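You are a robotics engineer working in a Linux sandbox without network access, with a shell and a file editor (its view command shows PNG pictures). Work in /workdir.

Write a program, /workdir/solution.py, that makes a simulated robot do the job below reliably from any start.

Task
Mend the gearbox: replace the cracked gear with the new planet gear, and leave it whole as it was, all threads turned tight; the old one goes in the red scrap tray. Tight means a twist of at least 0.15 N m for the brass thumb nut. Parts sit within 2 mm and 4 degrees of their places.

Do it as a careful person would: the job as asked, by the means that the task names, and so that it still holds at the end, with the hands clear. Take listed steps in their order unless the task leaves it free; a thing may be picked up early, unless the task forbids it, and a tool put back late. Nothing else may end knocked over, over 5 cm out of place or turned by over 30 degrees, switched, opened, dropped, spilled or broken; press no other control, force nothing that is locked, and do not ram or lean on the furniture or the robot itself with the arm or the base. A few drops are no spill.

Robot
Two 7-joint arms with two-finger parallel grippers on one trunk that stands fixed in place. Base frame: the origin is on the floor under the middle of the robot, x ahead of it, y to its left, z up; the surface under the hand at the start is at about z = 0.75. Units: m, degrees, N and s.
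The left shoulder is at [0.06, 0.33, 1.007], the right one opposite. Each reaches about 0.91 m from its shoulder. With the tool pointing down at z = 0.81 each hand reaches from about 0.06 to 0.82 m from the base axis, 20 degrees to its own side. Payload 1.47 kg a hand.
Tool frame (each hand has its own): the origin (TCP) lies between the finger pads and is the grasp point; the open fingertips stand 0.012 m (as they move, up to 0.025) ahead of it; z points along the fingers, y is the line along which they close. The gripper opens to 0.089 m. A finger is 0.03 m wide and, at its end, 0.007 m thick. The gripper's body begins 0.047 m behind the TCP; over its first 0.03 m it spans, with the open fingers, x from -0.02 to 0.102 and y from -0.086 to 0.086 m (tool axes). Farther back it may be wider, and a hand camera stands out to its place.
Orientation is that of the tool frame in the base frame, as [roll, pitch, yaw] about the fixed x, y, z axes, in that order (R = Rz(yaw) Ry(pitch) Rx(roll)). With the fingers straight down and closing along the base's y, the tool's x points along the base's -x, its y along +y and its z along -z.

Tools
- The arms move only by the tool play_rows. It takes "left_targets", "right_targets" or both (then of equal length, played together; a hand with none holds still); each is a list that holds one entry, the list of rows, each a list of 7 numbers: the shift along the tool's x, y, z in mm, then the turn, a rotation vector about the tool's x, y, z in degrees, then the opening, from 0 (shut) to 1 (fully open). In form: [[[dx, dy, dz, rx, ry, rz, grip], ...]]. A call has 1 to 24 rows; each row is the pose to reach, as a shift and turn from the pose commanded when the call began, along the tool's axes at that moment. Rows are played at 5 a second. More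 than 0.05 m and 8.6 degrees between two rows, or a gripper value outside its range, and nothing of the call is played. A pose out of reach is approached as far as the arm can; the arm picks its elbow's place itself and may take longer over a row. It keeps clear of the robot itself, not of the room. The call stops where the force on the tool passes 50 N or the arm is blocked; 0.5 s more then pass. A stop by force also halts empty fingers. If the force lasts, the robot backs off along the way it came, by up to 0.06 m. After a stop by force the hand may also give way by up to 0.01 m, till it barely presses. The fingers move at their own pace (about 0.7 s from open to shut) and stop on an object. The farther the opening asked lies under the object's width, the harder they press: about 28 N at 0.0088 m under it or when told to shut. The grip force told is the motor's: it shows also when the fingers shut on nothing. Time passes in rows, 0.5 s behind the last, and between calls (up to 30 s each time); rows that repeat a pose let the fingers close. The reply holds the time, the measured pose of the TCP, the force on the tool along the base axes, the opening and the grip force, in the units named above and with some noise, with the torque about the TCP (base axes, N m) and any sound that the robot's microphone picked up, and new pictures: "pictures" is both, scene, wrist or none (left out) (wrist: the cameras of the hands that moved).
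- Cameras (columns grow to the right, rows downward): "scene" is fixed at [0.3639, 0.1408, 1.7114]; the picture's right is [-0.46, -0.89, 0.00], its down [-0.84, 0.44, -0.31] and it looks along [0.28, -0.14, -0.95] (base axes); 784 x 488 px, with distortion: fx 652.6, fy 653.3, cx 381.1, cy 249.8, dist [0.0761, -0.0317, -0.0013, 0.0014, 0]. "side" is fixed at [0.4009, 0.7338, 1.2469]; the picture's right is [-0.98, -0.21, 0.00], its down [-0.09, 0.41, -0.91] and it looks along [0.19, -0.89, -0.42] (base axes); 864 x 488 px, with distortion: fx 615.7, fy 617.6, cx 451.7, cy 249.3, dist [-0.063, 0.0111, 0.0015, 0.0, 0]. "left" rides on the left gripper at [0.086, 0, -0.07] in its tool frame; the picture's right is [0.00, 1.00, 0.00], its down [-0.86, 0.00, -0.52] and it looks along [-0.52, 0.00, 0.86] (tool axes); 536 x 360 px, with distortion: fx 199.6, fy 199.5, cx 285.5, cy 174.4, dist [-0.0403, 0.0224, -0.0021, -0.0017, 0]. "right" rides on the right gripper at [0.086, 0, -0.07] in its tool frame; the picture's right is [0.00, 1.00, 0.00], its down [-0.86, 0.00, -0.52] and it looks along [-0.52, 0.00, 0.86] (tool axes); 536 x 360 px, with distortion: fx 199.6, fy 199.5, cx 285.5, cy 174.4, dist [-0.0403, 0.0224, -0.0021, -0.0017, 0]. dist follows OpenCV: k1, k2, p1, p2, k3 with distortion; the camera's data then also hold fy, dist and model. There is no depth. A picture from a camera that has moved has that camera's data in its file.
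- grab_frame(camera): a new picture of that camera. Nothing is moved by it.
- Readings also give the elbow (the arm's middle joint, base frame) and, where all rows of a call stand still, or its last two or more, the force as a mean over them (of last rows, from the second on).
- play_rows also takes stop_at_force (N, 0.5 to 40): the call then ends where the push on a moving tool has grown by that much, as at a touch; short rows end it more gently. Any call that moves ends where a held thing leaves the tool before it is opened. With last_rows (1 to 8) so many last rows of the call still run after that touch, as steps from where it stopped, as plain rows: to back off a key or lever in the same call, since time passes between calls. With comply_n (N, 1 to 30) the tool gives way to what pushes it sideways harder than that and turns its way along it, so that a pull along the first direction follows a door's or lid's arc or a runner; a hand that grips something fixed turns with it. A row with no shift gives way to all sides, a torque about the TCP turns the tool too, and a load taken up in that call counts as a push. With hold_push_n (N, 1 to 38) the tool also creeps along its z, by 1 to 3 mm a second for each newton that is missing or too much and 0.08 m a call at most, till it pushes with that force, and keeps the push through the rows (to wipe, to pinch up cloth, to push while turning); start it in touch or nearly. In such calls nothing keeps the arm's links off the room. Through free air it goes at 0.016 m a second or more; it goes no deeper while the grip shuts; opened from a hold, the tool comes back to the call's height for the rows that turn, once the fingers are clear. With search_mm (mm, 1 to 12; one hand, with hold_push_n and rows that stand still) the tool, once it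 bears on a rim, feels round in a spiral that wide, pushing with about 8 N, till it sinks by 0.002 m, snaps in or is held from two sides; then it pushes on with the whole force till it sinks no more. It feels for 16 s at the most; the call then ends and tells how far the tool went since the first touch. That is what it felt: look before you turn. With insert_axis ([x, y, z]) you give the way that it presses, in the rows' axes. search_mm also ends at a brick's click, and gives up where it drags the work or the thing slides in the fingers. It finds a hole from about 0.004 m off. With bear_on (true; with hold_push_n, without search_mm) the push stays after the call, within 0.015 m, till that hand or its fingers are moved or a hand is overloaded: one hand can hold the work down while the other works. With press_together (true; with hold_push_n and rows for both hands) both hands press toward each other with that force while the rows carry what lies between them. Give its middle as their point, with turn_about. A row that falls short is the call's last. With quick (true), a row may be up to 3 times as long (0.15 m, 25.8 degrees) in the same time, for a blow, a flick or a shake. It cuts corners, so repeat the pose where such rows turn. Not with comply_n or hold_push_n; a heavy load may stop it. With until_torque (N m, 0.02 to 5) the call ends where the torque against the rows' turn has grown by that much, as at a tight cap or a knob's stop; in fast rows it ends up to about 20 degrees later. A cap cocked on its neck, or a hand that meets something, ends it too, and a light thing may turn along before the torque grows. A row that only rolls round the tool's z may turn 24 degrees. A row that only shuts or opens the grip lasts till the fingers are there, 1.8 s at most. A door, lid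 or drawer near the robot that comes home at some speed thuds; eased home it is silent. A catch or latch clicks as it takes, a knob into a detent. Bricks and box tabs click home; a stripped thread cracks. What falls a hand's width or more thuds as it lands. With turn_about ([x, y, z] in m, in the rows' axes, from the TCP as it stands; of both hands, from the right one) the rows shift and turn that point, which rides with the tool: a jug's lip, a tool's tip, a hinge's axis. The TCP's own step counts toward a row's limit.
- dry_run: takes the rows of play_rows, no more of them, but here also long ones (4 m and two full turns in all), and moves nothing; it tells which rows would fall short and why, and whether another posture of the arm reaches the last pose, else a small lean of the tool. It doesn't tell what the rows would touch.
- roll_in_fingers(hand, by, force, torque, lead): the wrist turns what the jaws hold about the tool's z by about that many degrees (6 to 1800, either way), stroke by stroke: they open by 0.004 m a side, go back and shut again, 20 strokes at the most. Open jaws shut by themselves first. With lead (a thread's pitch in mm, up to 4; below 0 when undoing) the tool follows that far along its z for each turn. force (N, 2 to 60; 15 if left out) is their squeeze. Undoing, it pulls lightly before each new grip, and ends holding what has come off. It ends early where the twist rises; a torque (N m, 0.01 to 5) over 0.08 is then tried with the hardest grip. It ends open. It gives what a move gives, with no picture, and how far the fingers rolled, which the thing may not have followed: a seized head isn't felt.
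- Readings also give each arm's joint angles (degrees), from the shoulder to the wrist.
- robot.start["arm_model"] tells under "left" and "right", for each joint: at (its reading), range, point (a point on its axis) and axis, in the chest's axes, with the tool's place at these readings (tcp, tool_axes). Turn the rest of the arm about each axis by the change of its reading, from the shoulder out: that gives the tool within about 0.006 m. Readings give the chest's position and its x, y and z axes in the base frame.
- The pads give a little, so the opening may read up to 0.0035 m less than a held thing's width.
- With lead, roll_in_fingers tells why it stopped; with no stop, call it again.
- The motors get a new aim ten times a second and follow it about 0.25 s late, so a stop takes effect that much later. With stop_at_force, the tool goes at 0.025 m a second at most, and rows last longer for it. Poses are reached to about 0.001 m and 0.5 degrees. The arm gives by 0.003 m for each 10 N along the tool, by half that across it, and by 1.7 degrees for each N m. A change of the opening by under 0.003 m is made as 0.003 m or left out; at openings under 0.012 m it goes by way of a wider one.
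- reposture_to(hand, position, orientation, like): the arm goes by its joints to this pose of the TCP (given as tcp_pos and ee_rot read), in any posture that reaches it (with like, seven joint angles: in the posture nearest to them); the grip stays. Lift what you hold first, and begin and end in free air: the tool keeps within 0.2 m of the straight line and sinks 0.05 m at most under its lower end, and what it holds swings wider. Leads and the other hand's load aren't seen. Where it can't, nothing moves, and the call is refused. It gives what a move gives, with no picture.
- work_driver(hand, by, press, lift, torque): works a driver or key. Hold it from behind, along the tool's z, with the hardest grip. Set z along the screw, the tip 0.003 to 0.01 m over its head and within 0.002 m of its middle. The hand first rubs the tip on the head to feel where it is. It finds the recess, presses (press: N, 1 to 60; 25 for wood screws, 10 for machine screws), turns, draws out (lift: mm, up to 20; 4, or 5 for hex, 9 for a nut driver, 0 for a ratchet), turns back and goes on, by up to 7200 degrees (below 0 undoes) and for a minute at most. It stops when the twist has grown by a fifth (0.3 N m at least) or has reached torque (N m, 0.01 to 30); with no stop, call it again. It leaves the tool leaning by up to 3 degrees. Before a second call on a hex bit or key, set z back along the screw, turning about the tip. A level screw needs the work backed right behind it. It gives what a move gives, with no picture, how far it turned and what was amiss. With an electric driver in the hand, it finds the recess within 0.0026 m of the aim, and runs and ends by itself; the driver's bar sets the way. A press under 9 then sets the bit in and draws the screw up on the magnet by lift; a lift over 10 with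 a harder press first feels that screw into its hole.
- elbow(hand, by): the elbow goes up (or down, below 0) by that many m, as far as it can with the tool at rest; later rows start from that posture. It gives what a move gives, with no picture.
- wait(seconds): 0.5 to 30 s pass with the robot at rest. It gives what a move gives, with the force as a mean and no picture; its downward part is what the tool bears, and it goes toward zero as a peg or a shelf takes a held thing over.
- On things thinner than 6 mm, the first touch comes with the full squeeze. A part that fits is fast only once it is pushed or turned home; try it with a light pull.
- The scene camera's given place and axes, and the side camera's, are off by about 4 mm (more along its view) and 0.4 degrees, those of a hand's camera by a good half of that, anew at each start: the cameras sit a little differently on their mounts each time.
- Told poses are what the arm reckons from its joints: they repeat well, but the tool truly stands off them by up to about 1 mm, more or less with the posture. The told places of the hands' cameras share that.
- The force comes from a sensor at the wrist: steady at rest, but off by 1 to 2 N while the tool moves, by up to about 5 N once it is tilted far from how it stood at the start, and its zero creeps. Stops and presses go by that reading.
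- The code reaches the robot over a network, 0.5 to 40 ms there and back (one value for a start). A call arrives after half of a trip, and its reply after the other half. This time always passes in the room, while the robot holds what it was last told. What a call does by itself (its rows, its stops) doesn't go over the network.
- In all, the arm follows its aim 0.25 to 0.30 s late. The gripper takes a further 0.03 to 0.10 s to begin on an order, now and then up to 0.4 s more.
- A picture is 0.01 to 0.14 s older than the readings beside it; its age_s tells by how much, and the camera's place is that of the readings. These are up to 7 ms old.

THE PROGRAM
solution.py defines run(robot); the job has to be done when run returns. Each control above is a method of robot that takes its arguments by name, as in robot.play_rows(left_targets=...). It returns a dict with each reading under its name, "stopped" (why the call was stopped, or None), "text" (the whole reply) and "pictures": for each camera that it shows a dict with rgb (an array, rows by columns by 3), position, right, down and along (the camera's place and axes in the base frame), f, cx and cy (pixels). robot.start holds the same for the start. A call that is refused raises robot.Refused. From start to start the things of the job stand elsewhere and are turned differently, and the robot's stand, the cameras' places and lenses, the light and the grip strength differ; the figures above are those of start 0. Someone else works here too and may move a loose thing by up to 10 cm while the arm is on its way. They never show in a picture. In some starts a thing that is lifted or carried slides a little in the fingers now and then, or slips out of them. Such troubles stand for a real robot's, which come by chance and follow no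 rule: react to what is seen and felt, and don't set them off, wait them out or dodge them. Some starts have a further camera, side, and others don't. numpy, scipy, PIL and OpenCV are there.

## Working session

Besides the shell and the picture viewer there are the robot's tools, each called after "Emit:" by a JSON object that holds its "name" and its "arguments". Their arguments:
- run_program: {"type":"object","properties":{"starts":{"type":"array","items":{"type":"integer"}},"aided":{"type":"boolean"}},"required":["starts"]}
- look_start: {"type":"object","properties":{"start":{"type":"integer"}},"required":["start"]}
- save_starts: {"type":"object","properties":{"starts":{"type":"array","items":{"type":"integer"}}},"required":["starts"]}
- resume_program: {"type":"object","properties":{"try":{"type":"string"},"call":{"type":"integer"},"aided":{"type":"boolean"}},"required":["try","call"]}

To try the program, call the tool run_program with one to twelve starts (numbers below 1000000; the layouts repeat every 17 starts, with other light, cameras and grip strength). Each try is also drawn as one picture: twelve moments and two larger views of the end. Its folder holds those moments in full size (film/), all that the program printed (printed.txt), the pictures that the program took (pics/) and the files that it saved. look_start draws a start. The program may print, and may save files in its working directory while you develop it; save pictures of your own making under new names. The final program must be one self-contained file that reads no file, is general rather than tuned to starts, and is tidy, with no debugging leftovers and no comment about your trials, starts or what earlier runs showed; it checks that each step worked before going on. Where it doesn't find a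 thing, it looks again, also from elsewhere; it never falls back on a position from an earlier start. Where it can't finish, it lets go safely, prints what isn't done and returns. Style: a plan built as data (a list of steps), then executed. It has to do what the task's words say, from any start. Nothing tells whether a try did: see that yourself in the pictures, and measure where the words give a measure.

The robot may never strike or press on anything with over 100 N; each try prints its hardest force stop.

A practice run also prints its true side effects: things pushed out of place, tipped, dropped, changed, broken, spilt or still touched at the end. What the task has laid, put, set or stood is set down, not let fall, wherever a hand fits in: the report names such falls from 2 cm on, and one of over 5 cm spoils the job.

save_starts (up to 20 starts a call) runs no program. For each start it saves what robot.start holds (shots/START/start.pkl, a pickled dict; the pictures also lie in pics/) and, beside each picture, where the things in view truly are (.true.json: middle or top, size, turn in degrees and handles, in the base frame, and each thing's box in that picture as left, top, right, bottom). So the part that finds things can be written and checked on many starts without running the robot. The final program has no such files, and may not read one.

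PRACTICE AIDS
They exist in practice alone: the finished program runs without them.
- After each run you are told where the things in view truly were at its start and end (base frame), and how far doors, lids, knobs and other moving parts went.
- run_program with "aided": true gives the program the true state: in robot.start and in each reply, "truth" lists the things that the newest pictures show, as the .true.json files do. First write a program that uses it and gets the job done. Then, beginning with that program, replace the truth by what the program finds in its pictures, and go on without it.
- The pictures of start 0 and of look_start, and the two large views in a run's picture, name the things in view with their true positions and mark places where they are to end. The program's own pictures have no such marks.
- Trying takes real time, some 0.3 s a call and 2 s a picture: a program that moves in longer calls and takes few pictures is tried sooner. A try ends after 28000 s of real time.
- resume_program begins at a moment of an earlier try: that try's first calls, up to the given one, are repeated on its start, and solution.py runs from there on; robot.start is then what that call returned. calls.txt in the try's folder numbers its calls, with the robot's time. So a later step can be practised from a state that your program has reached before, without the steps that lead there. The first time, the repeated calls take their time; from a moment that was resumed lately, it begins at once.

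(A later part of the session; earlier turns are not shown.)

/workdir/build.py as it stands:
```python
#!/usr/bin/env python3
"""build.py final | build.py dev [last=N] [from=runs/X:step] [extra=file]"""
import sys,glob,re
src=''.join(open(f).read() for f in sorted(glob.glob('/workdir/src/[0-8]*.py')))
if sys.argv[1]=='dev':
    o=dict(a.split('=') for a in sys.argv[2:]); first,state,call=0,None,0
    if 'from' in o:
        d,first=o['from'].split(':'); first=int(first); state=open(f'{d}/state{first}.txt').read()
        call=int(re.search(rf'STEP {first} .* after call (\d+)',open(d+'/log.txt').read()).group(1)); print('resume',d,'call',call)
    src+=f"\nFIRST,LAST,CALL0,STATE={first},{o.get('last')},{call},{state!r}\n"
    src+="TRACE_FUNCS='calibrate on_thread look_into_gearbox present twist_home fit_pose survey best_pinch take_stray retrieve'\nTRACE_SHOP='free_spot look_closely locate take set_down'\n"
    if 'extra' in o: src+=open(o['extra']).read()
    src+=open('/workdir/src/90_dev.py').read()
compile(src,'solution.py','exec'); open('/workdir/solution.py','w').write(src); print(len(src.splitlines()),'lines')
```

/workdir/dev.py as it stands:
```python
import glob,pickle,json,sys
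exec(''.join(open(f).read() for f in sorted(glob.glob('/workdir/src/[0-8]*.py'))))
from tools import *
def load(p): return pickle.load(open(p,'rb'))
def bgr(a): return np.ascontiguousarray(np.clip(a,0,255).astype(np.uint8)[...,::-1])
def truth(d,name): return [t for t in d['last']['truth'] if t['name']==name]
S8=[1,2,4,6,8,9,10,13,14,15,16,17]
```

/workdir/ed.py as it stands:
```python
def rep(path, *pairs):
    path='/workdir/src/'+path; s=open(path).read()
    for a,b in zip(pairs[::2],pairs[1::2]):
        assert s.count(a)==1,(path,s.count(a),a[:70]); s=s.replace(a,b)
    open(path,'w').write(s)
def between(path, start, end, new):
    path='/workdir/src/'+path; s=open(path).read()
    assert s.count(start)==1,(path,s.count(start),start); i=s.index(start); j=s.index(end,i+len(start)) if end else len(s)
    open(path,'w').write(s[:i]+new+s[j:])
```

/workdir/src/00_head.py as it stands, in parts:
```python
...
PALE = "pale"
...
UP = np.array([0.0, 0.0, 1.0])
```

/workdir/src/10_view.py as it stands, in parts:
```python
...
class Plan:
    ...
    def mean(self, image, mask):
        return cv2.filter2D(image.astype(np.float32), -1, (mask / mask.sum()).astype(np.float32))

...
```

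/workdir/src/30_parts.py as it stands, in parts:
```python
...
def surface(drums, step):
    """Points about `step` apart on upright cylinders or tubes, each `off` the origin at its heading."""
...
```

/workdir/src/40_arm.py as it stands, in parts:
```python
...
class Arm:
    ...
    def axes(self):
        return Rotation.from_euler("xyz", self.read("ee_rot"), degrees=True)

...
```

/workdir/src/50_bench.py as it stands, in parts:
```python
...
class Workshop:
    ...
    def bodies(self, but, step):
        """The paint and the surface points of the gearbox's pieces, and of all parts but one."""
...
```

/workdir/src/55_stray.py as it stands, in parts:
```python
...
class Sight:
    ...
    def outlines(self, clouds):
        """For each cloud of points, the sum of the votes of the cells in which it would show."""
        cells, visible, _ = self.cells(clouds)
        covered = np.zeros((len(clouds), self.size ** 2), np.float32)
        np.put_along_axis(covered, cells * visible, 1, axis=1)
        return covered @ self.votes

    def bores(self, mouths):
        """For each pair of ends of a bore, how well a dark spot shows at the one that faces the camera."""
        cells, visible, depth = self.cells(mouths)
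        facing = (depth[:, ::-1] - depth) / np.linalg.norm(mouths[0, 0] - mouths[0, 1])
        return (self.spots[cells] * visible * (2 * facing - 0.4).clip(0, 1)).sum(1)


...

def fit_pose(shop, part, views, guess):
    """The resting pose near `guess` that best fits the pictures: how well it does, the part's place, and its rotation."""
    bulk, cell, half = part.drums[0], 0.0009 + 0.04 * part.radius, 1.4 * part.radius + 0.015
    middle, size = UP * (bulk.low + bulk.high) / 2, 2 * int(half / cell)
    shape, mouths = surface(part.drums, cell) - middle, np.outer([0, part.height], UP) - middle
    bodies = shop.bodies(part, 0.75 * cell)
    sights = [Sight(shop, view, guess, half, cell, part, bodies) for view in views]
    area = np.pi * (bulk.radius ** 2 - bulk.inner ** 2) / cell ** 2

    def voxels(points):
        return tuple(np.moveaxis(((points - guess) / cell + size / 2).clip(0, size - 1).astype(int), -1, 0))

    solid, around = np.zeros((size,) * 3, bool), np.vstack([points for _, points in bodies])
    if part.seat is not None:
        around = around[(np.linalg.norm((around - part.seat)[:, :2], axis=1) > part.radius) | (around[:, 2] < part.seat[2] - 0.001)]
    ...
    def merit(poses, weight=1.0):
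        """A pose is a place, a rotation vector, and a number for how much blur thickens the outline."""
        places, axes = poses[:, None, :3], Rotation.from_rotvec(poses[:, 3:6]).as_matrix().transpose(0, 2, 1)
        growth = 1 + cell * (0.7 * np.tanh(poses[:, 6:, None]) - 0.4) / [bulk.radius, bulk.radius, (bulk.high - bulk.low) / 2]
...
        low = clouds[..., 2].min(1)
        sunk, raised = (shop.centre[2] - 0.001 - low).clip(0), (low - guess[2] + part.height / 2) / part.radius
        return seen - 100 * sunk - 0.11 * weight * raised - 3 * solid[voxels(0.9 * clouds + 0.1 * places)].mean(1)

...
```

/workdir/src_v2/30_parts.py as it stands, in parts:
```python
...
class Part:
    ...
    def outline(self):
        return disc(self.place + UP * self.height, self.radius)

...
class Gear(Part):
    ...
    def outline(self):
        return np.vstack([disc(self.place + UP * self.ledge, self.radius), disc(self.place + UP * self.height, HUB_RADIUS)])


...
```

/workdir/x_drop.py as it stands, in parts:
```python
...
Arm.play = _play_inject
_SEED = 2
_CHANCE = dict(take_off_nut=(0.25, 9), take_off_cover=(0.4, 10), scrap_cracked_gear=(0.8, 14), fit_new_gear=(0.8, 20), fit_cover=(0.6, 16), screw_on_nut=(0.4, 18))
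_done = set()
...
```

```bash
cd /workdir && export OMP_NUM_THREADS=1 && cp src/55_stray.py /tmp/55.bak && python3 - <<'E'
from ed import *
rep('55_stray.py',"""        clouds, lit = places + shape @ axes, places + (shape * growth) @ axes + UP * 0.0012
        seen = np.mean([sight.outlines(lit) / area + 0.4 * sight.bores(places + mouths @ axes) for sight in sights], 0)
""","""        clouds, thick, upward = places + shape @ axes, places + (shape * growth) @ axes + UP * LIT, axes[:, 2, 2]
        lit = places + (face * growth + np.sign(upward)[:, None, None] * (UP * bulk.high - middle)) @ axes
        seen = np.mean([(sight.outlines(thick) + FACE * abs(upward) * sight.outlines(lit)) / area + 0.4 * sight.bores(places + mouths @ axes)
                        for sight in sights], 0)
""","    bodies = shop.bodies(part, 0.75 * cell)\n","    face, bodies = surface((bulk._replace(low=0, high=0),), cell), shop.bodies(part, 0.75 * cell)\n",
"def fit_pose(","import os\nLIT, FACE = [float(x) for x in os.environ.get('PAR', '0.0006 0.6').split()]\ndef fit_pose(")
E
for P in "0.0006 0.6" "0 1.0"; do export PAR="$P"; python3 t_re.py 016_start6:9:6 016_start9:9:6 016_start15:9:6 016_start16:9:6 016_start4:9:6 016_start4:7:3 2>&1 | sed 's/np.float64//g' | cut -c1-130;  python3 t_fit.py 40 41 42 0 3 5 9 20 12 18 49 11 51 21 37 19 | cut -c1-130| sed 's/guesses.*s tilt//'; done
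```

```text
016_start6:9:6 [((0.89), [571, 107, 810], 10), ((1.08), [571, 107, 811], 10), ((0.06), [636, 177, 777], 63), ((0.16), [757, 76, 75
016_start9:9:6 [((0.66), [571, 106, 802], 5), ((0.72), [571, 106, 802], 5), ((-0.06), [656, 216, 770], 73), ((0.0), [599, 116, 853
016_start15:9:6 [((0.65), [571, 107, 802], 4), ((0.72), [571, 107, 802], 6), ((-0.06), [656, 214, 770], 74), ((-0.0), [527, 112, 7
016_start16:9:6 [((0.72), [571, 107, 803], 7), ((0.62), [570, 107, 803], 7), ((0.78), [570, 107, 803], 6), ((-0.19), [477, 159, 77
016_start4:9:6 [((0.49), [585, 10, 772], 174), ((0.41), [585, 10, 773], 173), ((0.09), [571, 9, 770], 66), ((0.57), [585, 10, 772]
016_start4:7:3 [((2.03), [635, -20, 831], 179), ((-0.33), [687, -78, 808], 85), ((-0.35), [675, 32, 808], 96), ((-0.34), [579, -70
40 cracked r164 z0.766  134->158 err [ 0.8  0.5 -1.7] sc 0.98 sc 1.03
41 new gea r97 z0.762  0->1 err [-1.2 -1.  -0.2] sc 1.21 sc 0.65
42 cover r85 z0.794  44->44 err [-1.4 -1.1 -0.1] sc 2.09 sc -0.16
0 first n r33 z0.811  35->25 err [-0.9  0.7 -1.6] sc 1.05 sc 1.20
3 first n r32 z0.811  39->166 err [ 2.4  0.6 -0.8] sc 1.00 sc 1.12
5 first n r36 z0.811  38->154 err [ 0.7 -0.8  0.9] sc 0.97 sc 1.11
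9 first n r36 z0.81  21->21 err [-1.  -0.4  1. ] sc 1.03 sc 1.17
20 third n r42 z0.838  4->4 err [ 0.3 -0.5  0. ] sc 1.37 sc 1.57
12 second  r30 z0.842  0->2 err [0.3 0.4 0.1] sc 1.14 sc 0.89
18 first n r29 z0.842  0->3 err [-0.   0.9  1.2] sc 1.13 sc 0.99
49 first n r58 z0.764  90->3 err [-1.9 -1.7 -4.7] sc 0.67 sc 0.58
11 first n r84 z0.759  180->174 err [0.9 0.5 0.5] sc 1.84 sc -0.33
51 third n r89 z0.759  180->177 err [-0.5 -1.2  0.4] sc 1.58 sc 1.60
21 first n r127 z0.764  90->5 err [-0.5  1.2 -4.4] sc 1.35 sc -0.08
37 first n r122 z0.764  90->11 err [ 1.3 -0.3 -4. ] sc 1.21 sc 0.20
19 second  r124 z0.759  0->3 err [ 1.  -0.5  0.4] sc 1.86 sc 1.75
016_start6:9:6 [((1.09), [570, 106, 811], 8), ((1.31), [571, 106, 811], 9), ((0.05), [637, 177, 776], 62), ((0.2), [761, 78, 756],
016_start9:9:6 [((0.81), [571, 106, 802], 5), ((0.9), [572, 106, 803], 5), ((-0.03), [677, 220, 770], 70), ((0.03), [616, 116, 855
016_start15:9:6 [((0.81), [571, 106, 802], 2), ((0.89), [571, 107, 802], 4), ((-0.07), [646, 214, 770], 76), ((0.0), [539, 122, 76
016_start16:9:6 [((0.89), [570, 107, 803], 4), ((0.77), [570, 107, 802], 2), ((0.96), [570, 107, 803], 6), ((-0.09), [508, 108, 77
016_start4:9:6 [((0.58), [585, 10, 773], 173), ((0.49), [585, 10, 773], 174), ((-0.01), [575, 34, 771], 74), ((0.68), [585, 10, 77
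016_start4:7:3 [((2.32), [636, -20, 823], 0), ((-0.34), [671, -85, 808], 93), ((-0.35), [691, 21, 808], 95), ((-0.32), [557, -97, 
40 cracked r164 z0.766  134->169 err [ 1.5  0.7 -3. ] sc 1.20 sc 1.26
41 new gea r97 z0.762  0->2 err [-1.  -1.1  0.1] sc 1.45 sc 0.76
42 cover r85 z0.794  44->45 err [-1.3 -1.2  0.6] sc 2.32 sc -0.19
0 first n r33 z0.811  35->21 err [-0.4  0.8 -1.7] sc 1.26 sc 1.44
3 first n r32 z0.811  39->166 err [ 2.4  1.  -0.6] sc 1.21 sc 1.37
5 first n r36 z0.811  38->164 err [ 0.4 -0.9  0.4] sc 1.18 sc 1.33
9 first n r36 z0.81  21->20 err [-0.9 -0.3  1.2] sc 1.23 sc 1.39
20 third n r42 z0.838  4->4 err [ 0.2 -0.6  0.2] sc 1.62 sc 1.86
12 second  r30 z0.842  0->5 err [0.6 0.3 0.3] sc 1.35 sc 1.07
18 first n r29 z0.842  0->6 err [0.1 0.3 1.4] sc 1.32 sc 1.15
49 first n r58 z0.764  90->12 err [-1.3 -1.5 -4.3] sc 0.82 sc 0.73
11 first n r84 z0.759  180->175 err [0.8 0.5 0. ] sc 2.21 sc -0.08
51 third n r89 z0.759  180->176 err [-0.7 -1.6  0.6] sc 1.89 sc 1.91
21 first n r127 z0.764  90->5 err [-0.5  1.3 -4.3] sc 1.67 sc -0.07
37 first n r122 z0.764  90->8 err [ 1.3 -0.5 -4.1] sc 1.51 sc 0.27
19 second  r124 z0.759  0->4 err [ 1.  -0.6  0.6] sc 2.24 sc 2.10
```

```bash
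cd /workdir && export OMP_NUM_THREADS=1 && cp /tmp/55.bak src/55_stray.py && python3 - <<'E'
from ed import *
rep('55_stray.py',"""        clouds, lit = places + shape @ axes, places + (shape * growth) @ axes + UP * 0.0012
        seen = np.mean([sight.outlines(lit) / area + 0.4 * sight.bores(places + mouths @ axes) for sight in sights], 0)
""","""        clouds, thick = places + shape @ axes, places + (shape * growth) @ axes + UP * 0.0012
        seen = np.mean([sight.outlines(thick) / area + 0.4 * sight.bores(places + mouths @ axes) for sight in sights], 0)
        if part.paint == PALE:
            upward = axes[:, 2, 2]
            top = places + (face * growth + np.sign(upward)[:, None, None] * (UP * bulk.high - middle)) @ axes
            seen += 0.35 * abs(upward) * np.mean([sight.outlines(top) / area for sight in sights], 0)
""","    bodies = shop.bodies(part, 0.75 * cell)\n","    face, bodies = surface((bulk._replace(low=0, high=0),), cell), shop.bodies(part, 0.75 * cell)\n",
'''        """A pose is a place, a rotation vector, and a number for how much blur thickens the outline."""''',
'''        """A pose is a place, a rotation vector, and a number for how much blur thickens the outline.

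        What faces upward is lit best, and of a pale part little else shows.
        """''')
E
python3 t_re.py 016_start6:9:6 016_start9:9:6 016_start15:9:6 016_start16:9:6 016_start4:9:6 2>&1 | sed 's/np.float64//g' | cut -c1-130;  python3 t_fit.py 40 | cut -c1-130| sed 's/guesses.*s tilt//'; sed -i 's/^_SEED = 2/_SEED = 3/; s/take_off_nut=(0.25, 9), take_off_cover=(0.4, 10), scrap_cracked_gear=(0.8, 14)/take_off_nut=(0.15, 9), take_off_cover=(0.2, 10), scrap_cracked_gear=(0.8, 18)/' x_drop.py && ./build.py dev extra=x_drop.py
```

```text
016_start6:9:6 [((0.77), [571, 107, 811], 12), ((0.92), [571, 106, 812], 11), ((0.05), [635, 176, 776], 61), ((0.14), [754, 76, 76
016_start9:9:6 [((0.53), [570, 106, 806], 34), ((0.62), [571, 106, 802], 6), ((-0.06), [661, 224, 773], 106), ((0.05), [615, 115, 
016_start15:9:6 [((0.53), [571, 106, 805], 33), ((0.62), [571, 107, 802], 5), ((-0.02), [642, 194, 780], 113), ((-0.02), [474, 205
016_start16:9:6 [((0.61), [571, 107, 803], 8), ((0.51), [571, 106, 806], 32), ((0.66), [570, 107, 803], 8), ((-0.19), [500, 114, 7
016_start4:9:6 [((0.43), [585, 10, 773], 170), ((0.36), [585, 10, 772], 175), ((0.02), [566, 21, 772], 88), ((0.5), [586, 10, 772]
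40 cracked r164 z0.766  134->148 err [-0.4 -0.5 -1.4] sc 0.86 sc 0.89
1847 lines
```

```bash
cd /workdir && ls && wc -l src/*.py && cat build.py && cat x_drop.py && ls runs | tail -20
```

```text
build.py
dev.py
e.py
e1.py
e2.py
ed.py
ev.py
exp1.py
exp2.py
exp3.py
exp4.py
exp5.py
exp6.py
exp7.py
explib.py
inject.py
mounts8.pkl
pics
runs
shots
solution.py
src
src_v1
src_v2
start0
summ.py
surveys.py
t.py
t_a.py
t_b.py
t_c.py
t_cal.py
t_col.py
t_false.py
t_fit.py
t_gear.py
t_pocket.py
t_re.py
t_ring.py
t_room.py
t_teeth.py
t_votes.py
tools.py
v
x1.py
x_data.py
x_drop.py
   37 src/00_head.py
  132 src/10_view.py
   61 src/20_find.py
  240 src/30_parts.py
  259 src/40_arm.py
  275 src/50_bench.py
  165 src/55_stray.py
   90 src/56_retrieve.py
  384 src/60_steps.py
   91 src/70_plan.py
   79 src/90_dev.py
 1813 total
#!/usr/bin/env python3
"""build.py final | build.py dev [last=N] [from=runs/X:step] [extra=file]"""
import sys,glob,re
src=''.join(open(f).read() for f in sorted(glob.glob('/workdir/src/[0-8]*.py')))
if sys.argv[1]=='dev':
    o=dict(a.split('=') for a in sys.argv[2:]); first,state,call=0,None,0
    if 'from' in o:
        d,first=o['from'].split(':'); first=int(first); state=open(f'{d}/state{first}.txt').read()
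        call=int(re.search(rf'STEP {first} .* after call (\d+)',open(d+'/log.txt').read()).group(1)); print('resume',d,'call',call)
    src+=f"\nFIRST,LAST,CALL0,STATE={first},{o.get('last')},{call},{state!r}\n"
    src+="TRACE_FUNCS='calibrate on_thread look_into_gearbox present twist_home fit_pose survey best_pinch take_stray retrieve'\nTRACE_SHOP='free_spot look_closely locate take set_down'\n"
    if 'extra' in o: src+=open(o['extra']).read()
    src+=open('/workdir/src/90_dev.py').read()
compile(src,'solution.py','exec'); open('/workdir/solution.py','w').write(src); print(len(src.splitlines()),'lines')
# ---- dev only: lets go of a carried part on purpose, to practise the recovery
_rng = np.random.default_rng(0)
_DROP = {'at': None}
_play = Arm.play
def _play_inject(self, rows, **options):
    if self.held and not self.held.fitted and _DROP['at'] is not None and np.any(np.array(rows) != 0) and 'hold_push_n' not in options:
        cost = len(rows) * (2 if 'stop_at_force' in options and np.linalg.norm(rows[0][:3]) > 6 else 1) + 2
        if _DROP['at'] < cost:
            k = min(int(_DROP['at'] * (len(rows) + 2) / cost), len(rows)); _DROP['at'] = None
            rows = (list(rows) + [rows[-1]] * 3)[:min(k + 2, 24)]; g = (self.span + 0.005) / self.STROKE
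            r = self.robot.play_rows(**{f"{self.name}_targets": [[[*map(float, row), 0.0 if i < k else g] for i, row in enumerate(rows)]]})
            _LOG.write(f'INJECTED drop of {self.held.name} at {_r(self.tip)} row {k}\n')
            self.readings.update(r); self.follow(1.0); self.opening = 0.0
            return _play(self, [[0, 0, -25, 0, 0, 0]] if self.tip[2] < .86 else [np.zeros(6)]) and _play(self, [np.zeros(6)])
        _DROP['at'] -= cost
    return _play(self, rows, **options)
Arm.play = _play_inject
_SEED = 3
_CHANCE = dict(take_off_nut=(0.15, 9), take_off_cover=(0.2, 10), scrap_cracked_gear=(0.8, 18), fit_new_gear=(0.8, 20), fit_cover=(0.6, 16), screw_on_nut=(0.4, 18))
_done = set()
def _wrap(name, p, span):
    f = globals()[name]
    def g(shop, *a):
        if (name, a) not in _done:
            _done.add((name, a)); r = np.random.default_rng([_SEED, int(shop.centre[0] * 200), int(abs(shop.centre[1]) * 200), int(abs(shop.tray.place[1]) * 100), len(name), *a])
            _DROP['at'] = r.uniform(0, span) if r.uniform() < p else None
        try: return f(shop, *a)
        finally: _DROP['at'] = None
    g.__name__ = name; globals()['dev_' + name] = g
for _k, _v in _CHANCE.items(): _wrap(_k, *_v)
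014_start3
014_start4
014_start5
014_start6
014_start8
014_start9
015_start0
015_start1
015_start11
015_start3
015_start5
015_start7
016_start12
016_start13
016_start15
016_start16
016_start2
016_start4
016_start6
016_start9
```

```bash
cd /workdir && cat src/00_head.py src/10_view.py src/20_find.py src/30_parts.py
```

```text
"""Mend the planetary gearbox: swap its cracked gear for the new one and close it up again.

The job is the list that `make_plan` builds; `run` works through it. Lengths are in metres, angles in degrees.
"""
from collections import namedtuple
from contextlib import suppress
from functools import lru_cache
from itertools import islice

import cv2
import numpy as np
from scipy.optimize import least_squares
from scipy.spatial.transform import Rotation

# The parts. Heights in the gearbox are counted from the surface that it stands on.
BENCH_Z = 0.752
MOTOR_RADIUS, PLATE_RADIUS, PLATE_LOW, PLATE_TOP = 0.028, 0.060, 0.043, 0.049
RING_RADIUS, RING_WALL, RING_TEETH, RING_TOP = 0.056, 0.0503, 0.046, 0.069
EAR_CIRCLE, EAR_RADIUS = 0.065, 0.009
SUN_RADIUS, SUN_HUB = 0.014, 0.0065
STUD_CIRCLE, STUD_RADIUS, STUD_TOP, PIN_RADIUS, PIN_TOP = 0.030, 0.0025, 0.083, 0.004, 0.070
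GEAR_RADIUS, GEAR_TEETH, TEETH_HEIGHT, GEAR_HEIGHT = 0.020, 18, 0.009, 0.020
HUB_RADIUS, BORE_RADIUS = 0.00885, 0.0042
COVER_HEIGHT, COVER_TOP, COVER_INNER, COVER_HOLE = 0.008, 0.078, 0.048, 0.0028
BOSS_WIDTH, SPOKE_WIDTH = 0.0168, 0.011
NUT_RADIUS, NUT_HEIGHT, NUT_HOLE, NUT_TOP, THREAD_PITCH = 0.0114, 0.015, 0.0022, 0.093, 0.0008
COLLAR_RADIUS, COLLAR_HEIGHT = 0.0055, 0.005
TRAY_SIZE, TRAY_HEIGHT, TRAY_FLOOR = (0.100, 0.075), 0.022, 0.003

# Paints: hue, its spread, and the least saturation.
BLUE, GREEN, RED, ORANGE, BRASS = (232, 25, 0.22), (145, 35, 0.25), (3, 8, 0.45), (19, 8, 0.40), (43, 9, 0.52)
PALE = "pale"

TWIST = 0.2     # N m to which the nuts are tightened

UP = np.array([0.0, 0.0, 1.0])

# ---------------------------------------------------------------- pictures

def unit(degrees):
    """The level unit vector at that heading."""
    a = np.radians(degrees)
    return np.array([np.cos(a), np.sin(a), 0.0])


def spokes(count):
    """Level unit vectors at even steps round the circle."""
    angles = np.arange(count) * 2 * np.pi / count
    return np.stack([np.cos(angles), np.sin(angles), np.zeros(count)], -1)


def heading(v):
    return float(np.degrees(np.arctan2(v[1], v[0])))


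def wrap(angle, period=360.0):
    return (angle + period / 2) % period - period / 2


def apart(a, b):
    """Distance between two points as seen from above."""
    return float(np.hypot(a[0] - b[0], a[1] - b[1]))


def at(point, z):
    return np.array([point[0], point[1], z], float)


def without_cast(rgb):
    """The picture with its grey things made neutral."""
    high, low = rgb.max(-1), rgb.min(-1)
    grey = rgb[(high - low < 0.25 * high) & (high > 40) & (high < 240)]
    if len(grey) < 1000:
        return rgb
    cast = np.median(grey / grey.mean(-1, keepdims=True), 0)
    return (rgb / cast).clip(0, 255).astype(np.float32)


def painted(rgb, paint):
    """How well each pixel fits the paint, from 0 to 1."""
    hue, spread, least = paint
    h, s, v = cv2.split(cv2.cvtColor(rgb / 255, cv2.COLOR_RGB2HSV))
    return (2 * (1.25 - abs(wrap(h - hue)) / spread)).clip(0, 1) * (10 * (s - least)).clip(0, 1) * (v > 0.07)


def brightness(rgb):
    return np.log(rgb.mean(-1) + 8)


class View:
    """A picture with its camera; `mount` corrects the camera's told place and axes."""

    def __init__(self, picture, mount=None):
        self.picture = picture
        self.rgb = without_cast(np.asarray(picture["rgb"], np.float32))
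        self.bench_grey = np.median(self.rgb[:len(self.rgb) // 2].mean(-1))
        self.focal = np.array([picture["f"], picture.get("fy", picture["f"])], float)
        self.middle = np.array([picture["cx"], picture["cy"]], float)
        self.dist = np.array(picture.get("dist", np.zeros(5)), float)
        self.told_place = np.array(picture["position"], float)
        self.told_axes = np.array([picture[k] for k in ("right", "down", "along")], float).T
        self.remount(np.zeros(6) if mount is None else mount)

    def remount(self, mount):
        self.place = self.told_place + self.told_axes @ mount[:3]
        self.axes = self.told_axes @ Rotation.from_rotvec(mount[3:]).as_matrix()

    def project(self, points):
        q = (np.asarray(points, float) - self.place) @ self.axes
        depth = np.maximum(q[..., 2], 1e-4)
        x, y = np.clip(q[..., 0] / depth, -2, 2), np.clip(q[..., 1] / depth, -2, 2)
        k1, k2, p1, p2, k3 = self.dist
        r2 = x * x + y * y
        radial = 1 + r2 * (k1 + r2 * (k2 + r2 * k3))
        u = x * radial + 2 * p1 * x * y + p2 * (r2 + 2 * x * x)
        v = y * radial + p1 * (r2 + 2 * y * y) + 2 * p2 * x * y
        return np.stack([u, v], -1) * self.focal + self.middle

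    def sample(self, points):
        """Colours at a 2-D array of points in space, and which of them are in the picture."""
        uv = self.project(points).astype(np.float32)
        rows, cols = self.rgb.shape[:2]
        seen = (uv[..., 0] > 1) & (uv[..., 0] < cols - 2) & (uv[..., 1] > 1) & (uv[..., 1] < rows - 2)
        colours = cv2.remap(self.rgb, uv[..., 0], uv[..., 1], cv2.INTER_CUBIC, borderMode=cv2.BORDER_REPLICATE)
        return np.clip(colours, 0, 255), seen

    def clear(self, points):
        """Which points lie in the part of a hand camera's picture that the wide open fingers leave free."""
        across, down, along = np.moveaxis((points - self.place) @ self.axes, -1, 0)
        return down < np.where(abs(across) < 0.3 * along, 0.6, 0.17) * along

    def plan(self, centre, half, step):
        """The level plane through `centre`, redrawn as from straight above."""
        return Plan(self, np.asarray(centre, float), half, step)

    def around(self, centre, radii, count=72):
        """Colours on level circles about `centre`: one row for each heading."""
        return self.sample(centre + spokes(count)[:, None] * np.asarray(radii)[None, :, None])


class Plan:
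    """A top view: columns run along x, rows along y."""

    def __init__(self, view, centre, half, step):
        ticks = np.arange(-round(half / step), round(half / step) + 1) * step
        self.step = step
        self.points = centre + np.stack([*np.meshgrid(ticks, ticks), np.zeros((len(ticks),) * 2)], -1)
        self.rgb, self.seen = view.sample(self.points)

    def kernel(self, reach):
        """Coordinates of a square filter that reaches so far from its middle."""
        ticks = np.arange(-np.ceil(reach / self.step), np.ceil(reach / self.step) + 1) * self.step
        return np.meshgrid(ticks, ticks)

    def mean(self, image, mask):
        return cv2.filter2D(image.astype(np.float32), -1, (mask / mask.sum()).astype(np.float32))

    def band(self, image, inner, outer):
        """Mean of `image` over a ring about each point."""
        r = np.hypot(*self.kernel(outer))
        return self.mean(image, (r >= inner) & (r <= outer))

    def peaks(self, score, least, spacing, most=8):
        score, found = np.where(self.seen, score, -np.inf), []
        while len(found) < most and score.max() > least:
            index = np.unravel_index(np.argmax(score), score.shape)
            found.append(self.points[index].copy())
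            score[np.linalg.norm(self.points - found[-1], axis=-1) < spacing] = -np.inf
        return found

# ---------------------------------------------------------------- measuring in a picture

def find_hole(view, guess, radius, reach, face, rim=2.0):
    """The middle of a dark round hole in a level face, within `reach` of `guess`; None if there is none.

    `face` tells how well colours fit that face, which reaches `rim` times as far out as the hole.
    """
    plan = view.plan(guess, reach + (rim + 0.5) * radius, radius / 10)
    light = brightness(plan.rgb)
    x, y = plan.kernel(rim * radius)
    r, bearing = np.hypot(x, y), np.arctan2(y, x)
    border = (r > 1.25 * radius) & (r < rim * radius)
    sides = [plan.mean(light, border & (np.cos(bearing - a) > 0.7)) for a in np.arange(6) * np.pi / 3]
    darker = np.sort(sides, 0)[:3].mean(0) - plan.band(light, 0, 0.8 * radius)
    darker *= (plan.mean(face(plan.rgb), border) > 0.5) & (np.linalg.norm(plan.points - guess, axis=-1) < reach)
    for middle in plan.peaks(darker, 0.2, 1.0, most=1):
        return fit_edge(view, middle, radius)
    return None


def fit_edge(view, centre, radius):
    """The middle of the circle of about that radius along which the brightness rises outward."""
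    radii, count = radius * np.linspace(0.4, 1.6, 25), 48
    for _ in range(3):
        rise = np.diff(view.around(centre, radii, count)[0].mean(-1), axis=1).clip(0) ** 2 + 1e-9
        edge = rise @ (radii[1:] + radii[:-1]) / 2 / rise.sum(1)
        weight = np.sqrt(rise.sum(1) / np.median(rise.sum(1))).clip(0, 1)
        fit = least_squares(lambda q: weight * (spokes(count)[:, :2] @ q[:2] + q[2] - edge / radius), [0, 0, 1],
                            loss="soft_l1", f_scale=0.05)
        centre = centre + [*fit.x[:2] * radius, 0]
    return centre


def ripple(values, order, weight=1.0):
    """Heading and strength of the pattern that repeats `order` times in values taken round a circle."""
    weight = weight * np.ones(len(values))
    turns = np.exp(2j * np.pi * order * np.arange(len(values)) / len(values))
    wave = np.average((values - np.average(values, weights=weight)) * turns, weights=weight)
    return float(np.degrees(np.angle(wave)) / order), float(abs(wave))


def studs_of(centre, turn, scale=1.0):
    return [centre + scale * STUD_CIRCLE * unit(turn + 120 * k) for k in range(3)]


def calibrate(sightings, top, turn, height_doubt):
    """Fit a hand camera's mount and the gearbox's place to the nuts' holes, seen from several sides.

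    `sightings` holds (view, number of the nut, pixel). Returns the mount, the point amid the nuts' tops,
    the first nut's heading and the worst miss in pixels.
    """
    def misses(q):
        studs, pixels = studs_of(q[6:9], q[9]), []
        for view, k, seen in sightings:
            view.remount(q[:6])
            pixels.append((view.project(studs[k]) - seen) / 0.3)
        return np.concatenate([*pixels, q[:3] / 0.003, q[3:6] / np.radians(0.25), [(q[8] - top[2]) / height_doubt]])

    fit = least_squares(misses, [*np.zeros(6), *top, turn], x_scale=[0.001] * 9 + [1.0])
    return fit.x[:6], fit.x[6:9], float(fit.x[9]), 0.3 * abs(fit.fun[:-7]).max()

# ---------------------------------------------------------------- the parts

Drum = namedtuple("Drum", "radius low high inner off heading", defaults=(0.0, 0.0, 0.0))


@lru_cache(maxsize=None)
def surface(drums, step):
    """Points about `step` apart on upright cylinders or tubes, each `off` the origin at its heading."""
    def ticks(first, last):
        return np.linspace(first, last, int((last - first) / step) + 2)

    points = []
    for radius, low, high, inner, off, bearing in drums:
        profile = {(r, z) for z in (low, high) for r in ticks(inner, radius)}
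        profile |= {(r, z) for r in (inner, radius) for z in ticks(low, high) if r}
        points += [r * spokes(int(2 * np.pi * r / step) + 1) + UP * z + off * unit(bearing) for r, z in sorted(profile)]
    return np.vstack(points)


class Part:
    """A loose part: `place` is the middle of its underside, `turn` the heading of a tooth, spoke or long side.

    `hints` gives places where a wide picture may show it; `measure` gives place and turn from a close one.
    """
    radius = height = width = opening = bore = 0.0
    drums = ()          # its shape, with the bulk of it first
    ledge = 0.0         # height of what lies under the fingertips beside the grip
    clearance = 0.002   # how far the fingertips stay above that
    grip_circle = 0.0   # how far from its middle it is gripped

    def __init__(self, name, paint):
        self.name, self.paint, self.place, self.turn = name, paint, None, 0.0
        self.tilt = Rotation.identity()
        self.seat = None        # where it belongs in the gearbox
        self.fitted = False
        self.astray = False     # fallen, so that it may lie anywhere and anyhow
        self.missed = []        # tool axes with which it was tried in vain since it fell
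        self.swing = 35.0       # the roll of the wrist with which it is best picked up

    @property
    def axis(self):
        return self.tilt.apply(UP)

    def tipped(self, yaw):
        """By how much its top is tipped toward a heading."""
        return float(np.degrees(np.arctan2(self.axis @ unit(yaw), self.axis[2])))

    def lay(self, place, rotation):
        """Note a pose that may be any way up."""
        self.place, self.tilt = place, Rotation.align_vectors([rotation.apply(UP)], [UP])[0]
        self.turn = heading((self.tilt.inv() * rotation).apply(unit(0)))

    def stand(self, place, fitted=False):
        self.place, self.tilt, self.fitted = place, Rotation.identity(), fitted
        self.astray, self.missed = False, []

    def posed(self, points):
        return self.place + (self.tilt * Rotation.from_euler("z", self.turn, degrees=True)).apply(points)

    def points(self, step=0.004):
        return self.posed(surface(self.drums, step))

    def handles(self):
        """The pieces by which it can be gripped after a fall."""
        return self.drums

    def grips(self):
        """Each way to take the part: the hand's yaw, the point under the fingertips, and how much worse it is."""
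        return [(yaw, self.place, 0) for yaw in range(0, 360, 10)]

    def measure_held(self, view, place, turn):
        """Place and turn of the part in the hand, given where it is thought to be; None if it does not show there."""
        return self.measure(view, place, 0.007)

    def hints(self, view, centre, half):
        plan = view.plan(centre + UP * 0.7 * self.height, half, 0.002)
        colour = self.colour(plan.rgb) * plan.seen
        score = plan.band(colour, 0.3 * self.radius, 0.8 * self.radius) - plan.band(
            colour, self.radius + 0.008, self.radius + 0.014)
        return [at(point, centre[2]) for point in plan.peaks(score, 0.3, 1.8 * self.radius)]


class Nut(Part):
    radius, height, width, opening, bore = NUT_RADIUS, NUT_HEIGHT, 2 * NUT_RADIUS, 0.40, NUT_HOLE
    drums = (Drum(NUT_RADIUS, COLLAR_HEIGHT, NUT_HEIGHT), Drum(COLLAR_RADIUS, 0, COLLAR_HEIGHT))
    clearance = 0.0035

    @staticmethod
    def colour(rgb):
        """Brass, or the glare of its polished face."""
        return np.maximum(painted(rgb, BRASS), ((rgb[..., :2].min(-1) - 200) / 25).clip(0, 1))

    def measure(self, view, guess, reach):
        hole = find_hole(view, guess + UP * self.height, NUT_HOLE, reach, self.colour, rim=3.0)
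        return None if hole is None else (hole - UP * self.height, 0.0)


class Gear(Part):
    radius, height, width, opening, bore = GEAR_RADIUS, GEAR_HEIGHT, 2 * HUB_RADIUS, 0.33, BORE_RADIUS
    ledge = TEETH_HEIGHT
    drums = (Drum(GEAR_RADIUS, 0, TEETH_HEIGHT), Drum(HUB_RADIUS, TEETH_HEIGHT, GEAR_HEIGHT))
    PITCH = 360 / GEAR_TEETH

    def __init__(self, name, paint):
        super().__init__(name, paint)
        self.mesh = 0.0         # angle from the hand's yaw to a tooth that the gearbox wants
        self.set_back = 0.003   # the hub is held off the fingers' middle, so that they clear the ring gear

    def colour(self, rgb):
        if self.paint != PALE:
            return painted(rgb, ORANGE)
        low, high = rgb.min(-1), rgb.max(-1)
        return (low > 0.65 * high) * (low / np.percentile(low, 40).clip(15) - 1).clip(0, 1) ** 0.5

    def face(self, rgb):
        return 1.0 * (rgb.min(-1) > 0.6 * rgb.max(-1)) if self.paint == PALE else painted(rgb, (16, 14, 0.3))

    def teeth(self, view, place):
        """Heading of a tooth, from the gear's outline; in a slanting view, from the side that faces the camera."""
        edges = [view.around(place + UP * z, np.linspace(0.0178, 0.0192, 4), 8 * GEAR_TEETH)[0] for z in (0, TEETH_HEIGHT)]
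        tooth = np.min([((rgb[..., 0] - rgb[..., 1]) / (rgb[..., 0] + 25)).clip(0).mean(1) for rgb in edges], 0)
        slanting = apart(view.place, place) > 0.4 * (view.place[2] - place[2])
        off = abs(wrap(np.arange(len(tooth)) * 360 / len(tooth) - heading(view.place - place)))
        return ripple(tooth, GEAR_TEETH, (1 - off / 40).clip(0) if slanting else 1.0)[0]

    def measure(self, view, guess, reach):
        bore = find_hole(view, guess + UP * self.height, BORE_RADIUS, reach, self.face, rim=1.9)
        return None if bore is None else (bore - UP * self.height, self.teeth(view, bore - UP * self.height))

    def grips(self):
        yaws = self.turn - self.mesh + self.PITCH * np.arange(GEAR_TEETH)
        return [(yaw, self.place - more * self.set_back * unit(yaw), 2 * (more - 1)) for yaw in yaws for more in (1, 2.5)]


class Cover(Part):
    radius, height, width, opening, bore = RING_RADIUS, COVER_HEIGHT, BOSS_WIDTH, 0.30, BORE_RADIUS
    bosses = tuple(Drum(BOSS_WIDTH / 2, 0, COVER_HEIGHT, 0, STUD_CIRCLE, bearing) for bearing in (0, 120, 240))
    drums = (Drum(RING_RADIUS, 0, COVER_HEIGHT, COVER_INNER), *bosses,
             *[Drum(SPOKE_WIDTH / 2, 0, COVER_HEIGHT, 0, off, bearing) for off in (0.004, 0.011, 0.018, 0.042) for bearing in (0, 120, 240)])
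    grip_circle = 0.026

    @staticmethod
    def colour(rgb):
        return painted(rgb, BLUE)

    def hints(self, view, centre, half, step=0.002):
        plan = view.plan(centre + UP * self.height, half + 0.075, step)
        blue = self.colour(plan.rgb) * plan.seen
        score = plan.band(blue, COVER_INNER, self.radius) - plan.band(blue, 0.064, 0.072) - 0.4 * plan.band(blue, 0.016, 0.04)
        score *= np.linalg.norm(plan.points - at(centre, plan.points[0, 0, 2]), axis=-1) < 1.42 * half
        return [at(point, centre[2]) for point in plan.peaks(score, 0.3, 0.1)]

    def measure(self, view, guess, reach):
        for place in self.hints(view, guess, reach, 0.001)[:1]:
            top = place + UP * self.height
            blue = self.colour(view.around(top, np.linspace(0.016, 0.042, 8))[0]).mean(1)
            turn = self.turn + wrap(ripple(blue, 3)[0] - self.turn, 120)
            return self.by_holes(view, place, turn) or (place, turn)
        return None

    def measure_held(self, view, place, turn):
        """From the two holes away from the fingers; how far apart they seem tells how much the cover sags."""
        wanted = sorted(studs_of(place + UP * self.height, turn), key=lambda point: apart(point, view.place))[:2]
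        holes = [find_hole(view, point, COVER_HOLE, 0.005, self.colour, rim=2.6) for point in wanted]
        if any(hole is None for hole in holes):
            return None
        one, other = view.place + (holes - view.place) * apart(*wanted) / apart(*holes)
        twist, sag = wrap(heading(one - other) - heading(wanted[0] - wanted[1])), wanted[0][2] - one[2]
        ahead = unit(heading(place - np.mean(wanted, 0)) + twist)
        tipped = -np.degrees(sag / (self.grip_circle + STUD_CIRCLE / 2))
        middle = (one + other) / 2 + STUD_CIRCLE / 2 * (ahead - UP * np.radians(tipped))
        down = -UP - ahead * np.radians(tipped)
        return (middle + self.height * down, turn + twist, tipped) if abs(tipped) < 10 else None

    def lay(self, place, rotation):
        """Either face may be up."""
        if rotation.apply(UP)[2] < 0:
            place, rotation = place + rotation.apply(UP * self.height), rotation * Rotation.from_euler("x", np.pi)
        super().lay(place, rotation)

    def by_holes(self, view, place, turn):
        """Place and turn from the holes for the studs, or None if fewer than two of them show."""
        wanted = np.array(studs_of(place + UP * self.height, turn))
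        holes = [find_hole(view, point, COVER_HOLE, 0.005, self.colour, rim=2.6) for point in wanted]
        pairs = [(k, hole) for k, hole in enumerate(holes) if hole is not None]
        if len(pairs) < 2:
            return None
        fit = least_squares(lambda q: np.concatenate([(studs_of(at(q, 0), q[2])[k] - hole)[:2] * 1000 for k, hole in pairs]),
                            [*place[:2], turn], x_scale=[0.001, 0.001, 1])
        return (at(fit.x, place[2]), float(fit.x[2])) if abs(fit.fun).max() < 0.8 else None

    def grips(self):
        return [(yaw, self.place + self.grip_circle * unit(yaw), 0) for yaw in self.turn + np.array([0, 120, 240])]

    def handles(self):
        rim = (RING_RADIUS - COVER_INNER) / 2
        return [*self.bosses, *[Drum(rim, 0, COVER_HEIGHT, 0, RING_RADIUS - rim, bearing) for bearing in range(0, 360, 30)]]


class Tray(Part):
    radius, height = np.hypot(*TRAY_SIZE) / 2, TRAY_HEIGHT

    def patches(self, view, centre, half):
        """The red patches of a picture: middle, heading of the long side, and the lengths of the sides."""
        plan = view.plan(centre + UP * self.height, half, 0.002)
        red = ((painted(plan.rgb, RED) > 0.5) & plan.seen).astype(np.uint8)
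        outlines = cv2.findContours(cv2.morphologyEx(red, cv2.MORPH_OPEN, np.ones((3, 3))), cv2.RETR_EXTERNAL,
                                    cv2.CHAIN_APPROX_SIMPLE)[0]
        for outline in sorted(outlines, key=cv2.contourArea, reverse=True):
            if cv2.contourArea(outline) * plan.step ** 2 > 0.2 * np.prod(TRAY_SIZE):
                middle, sides, angle = cv2.minAreaRect(outline)
                middle = at(plan.points[0, 0, :2] + np.array(middle) * plan.step, centre[2])
                yield middle, angle + 90 * (sides[1] > sides[0]), (np.sort(sides)[::-1] + 1) * plan.step

    def hints(self, view, centre, half):
        return [middle for middle, _, _ in self.patches(view, centre, half)]

    def measure(self, view, guess, reach):
        for middle, turn, sides in self.patches(view, guess, reach + 0.09):
            if abs(sides - TRAY_SIZE).max() < 0.012:
                return middle, turn
        return None

    def inside(self, points):
        x, y = (abs((points - self.place) @ unit(self.turn + a)) for a in (0, 90))
        return (x < TRAY_SIZE[0] / 2 - 0.004) & (y < TRAY_SIZE[1] / 2 - 0.004) & (points[..., 2] < self.place[2] + self.height)

    def holds(self, view, part):
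        """Whether the tray's floor shows a patch that is not red, as large as that part."""
        plan = view.plan(self.place + UP * 0.01, self.radius, 0.001)
        inside = self.inside(plan.points) & plan.seen
        pale = (plan.rgb.min(-1) > 0.6 * plan.rgb.max(-1)) & (plan.rgb.min(-1) > 1.5 * np.median(plan.rgb.min(-1)[inside]))
        return (pale & inside).sum() * plan.step ** 2 > 0.3 * np.pi * part.radius ** 2

    def points(self, step=0.004):
        long, short = np.diag([*TRAY_SIZE, 0])[:2] / 2
        rim = [side * a + f * b for a, b in ((long, short), (short, long)) for side in (-1, 1)
               for f in np.linspace(-1, 1, int(TRAY_SIZE[0] / step) + 2)]
        return self.posed(np.vstack([rim + UP * z for z in np.linspace(0, self.height, int(self.height / step) + 2)]))
```

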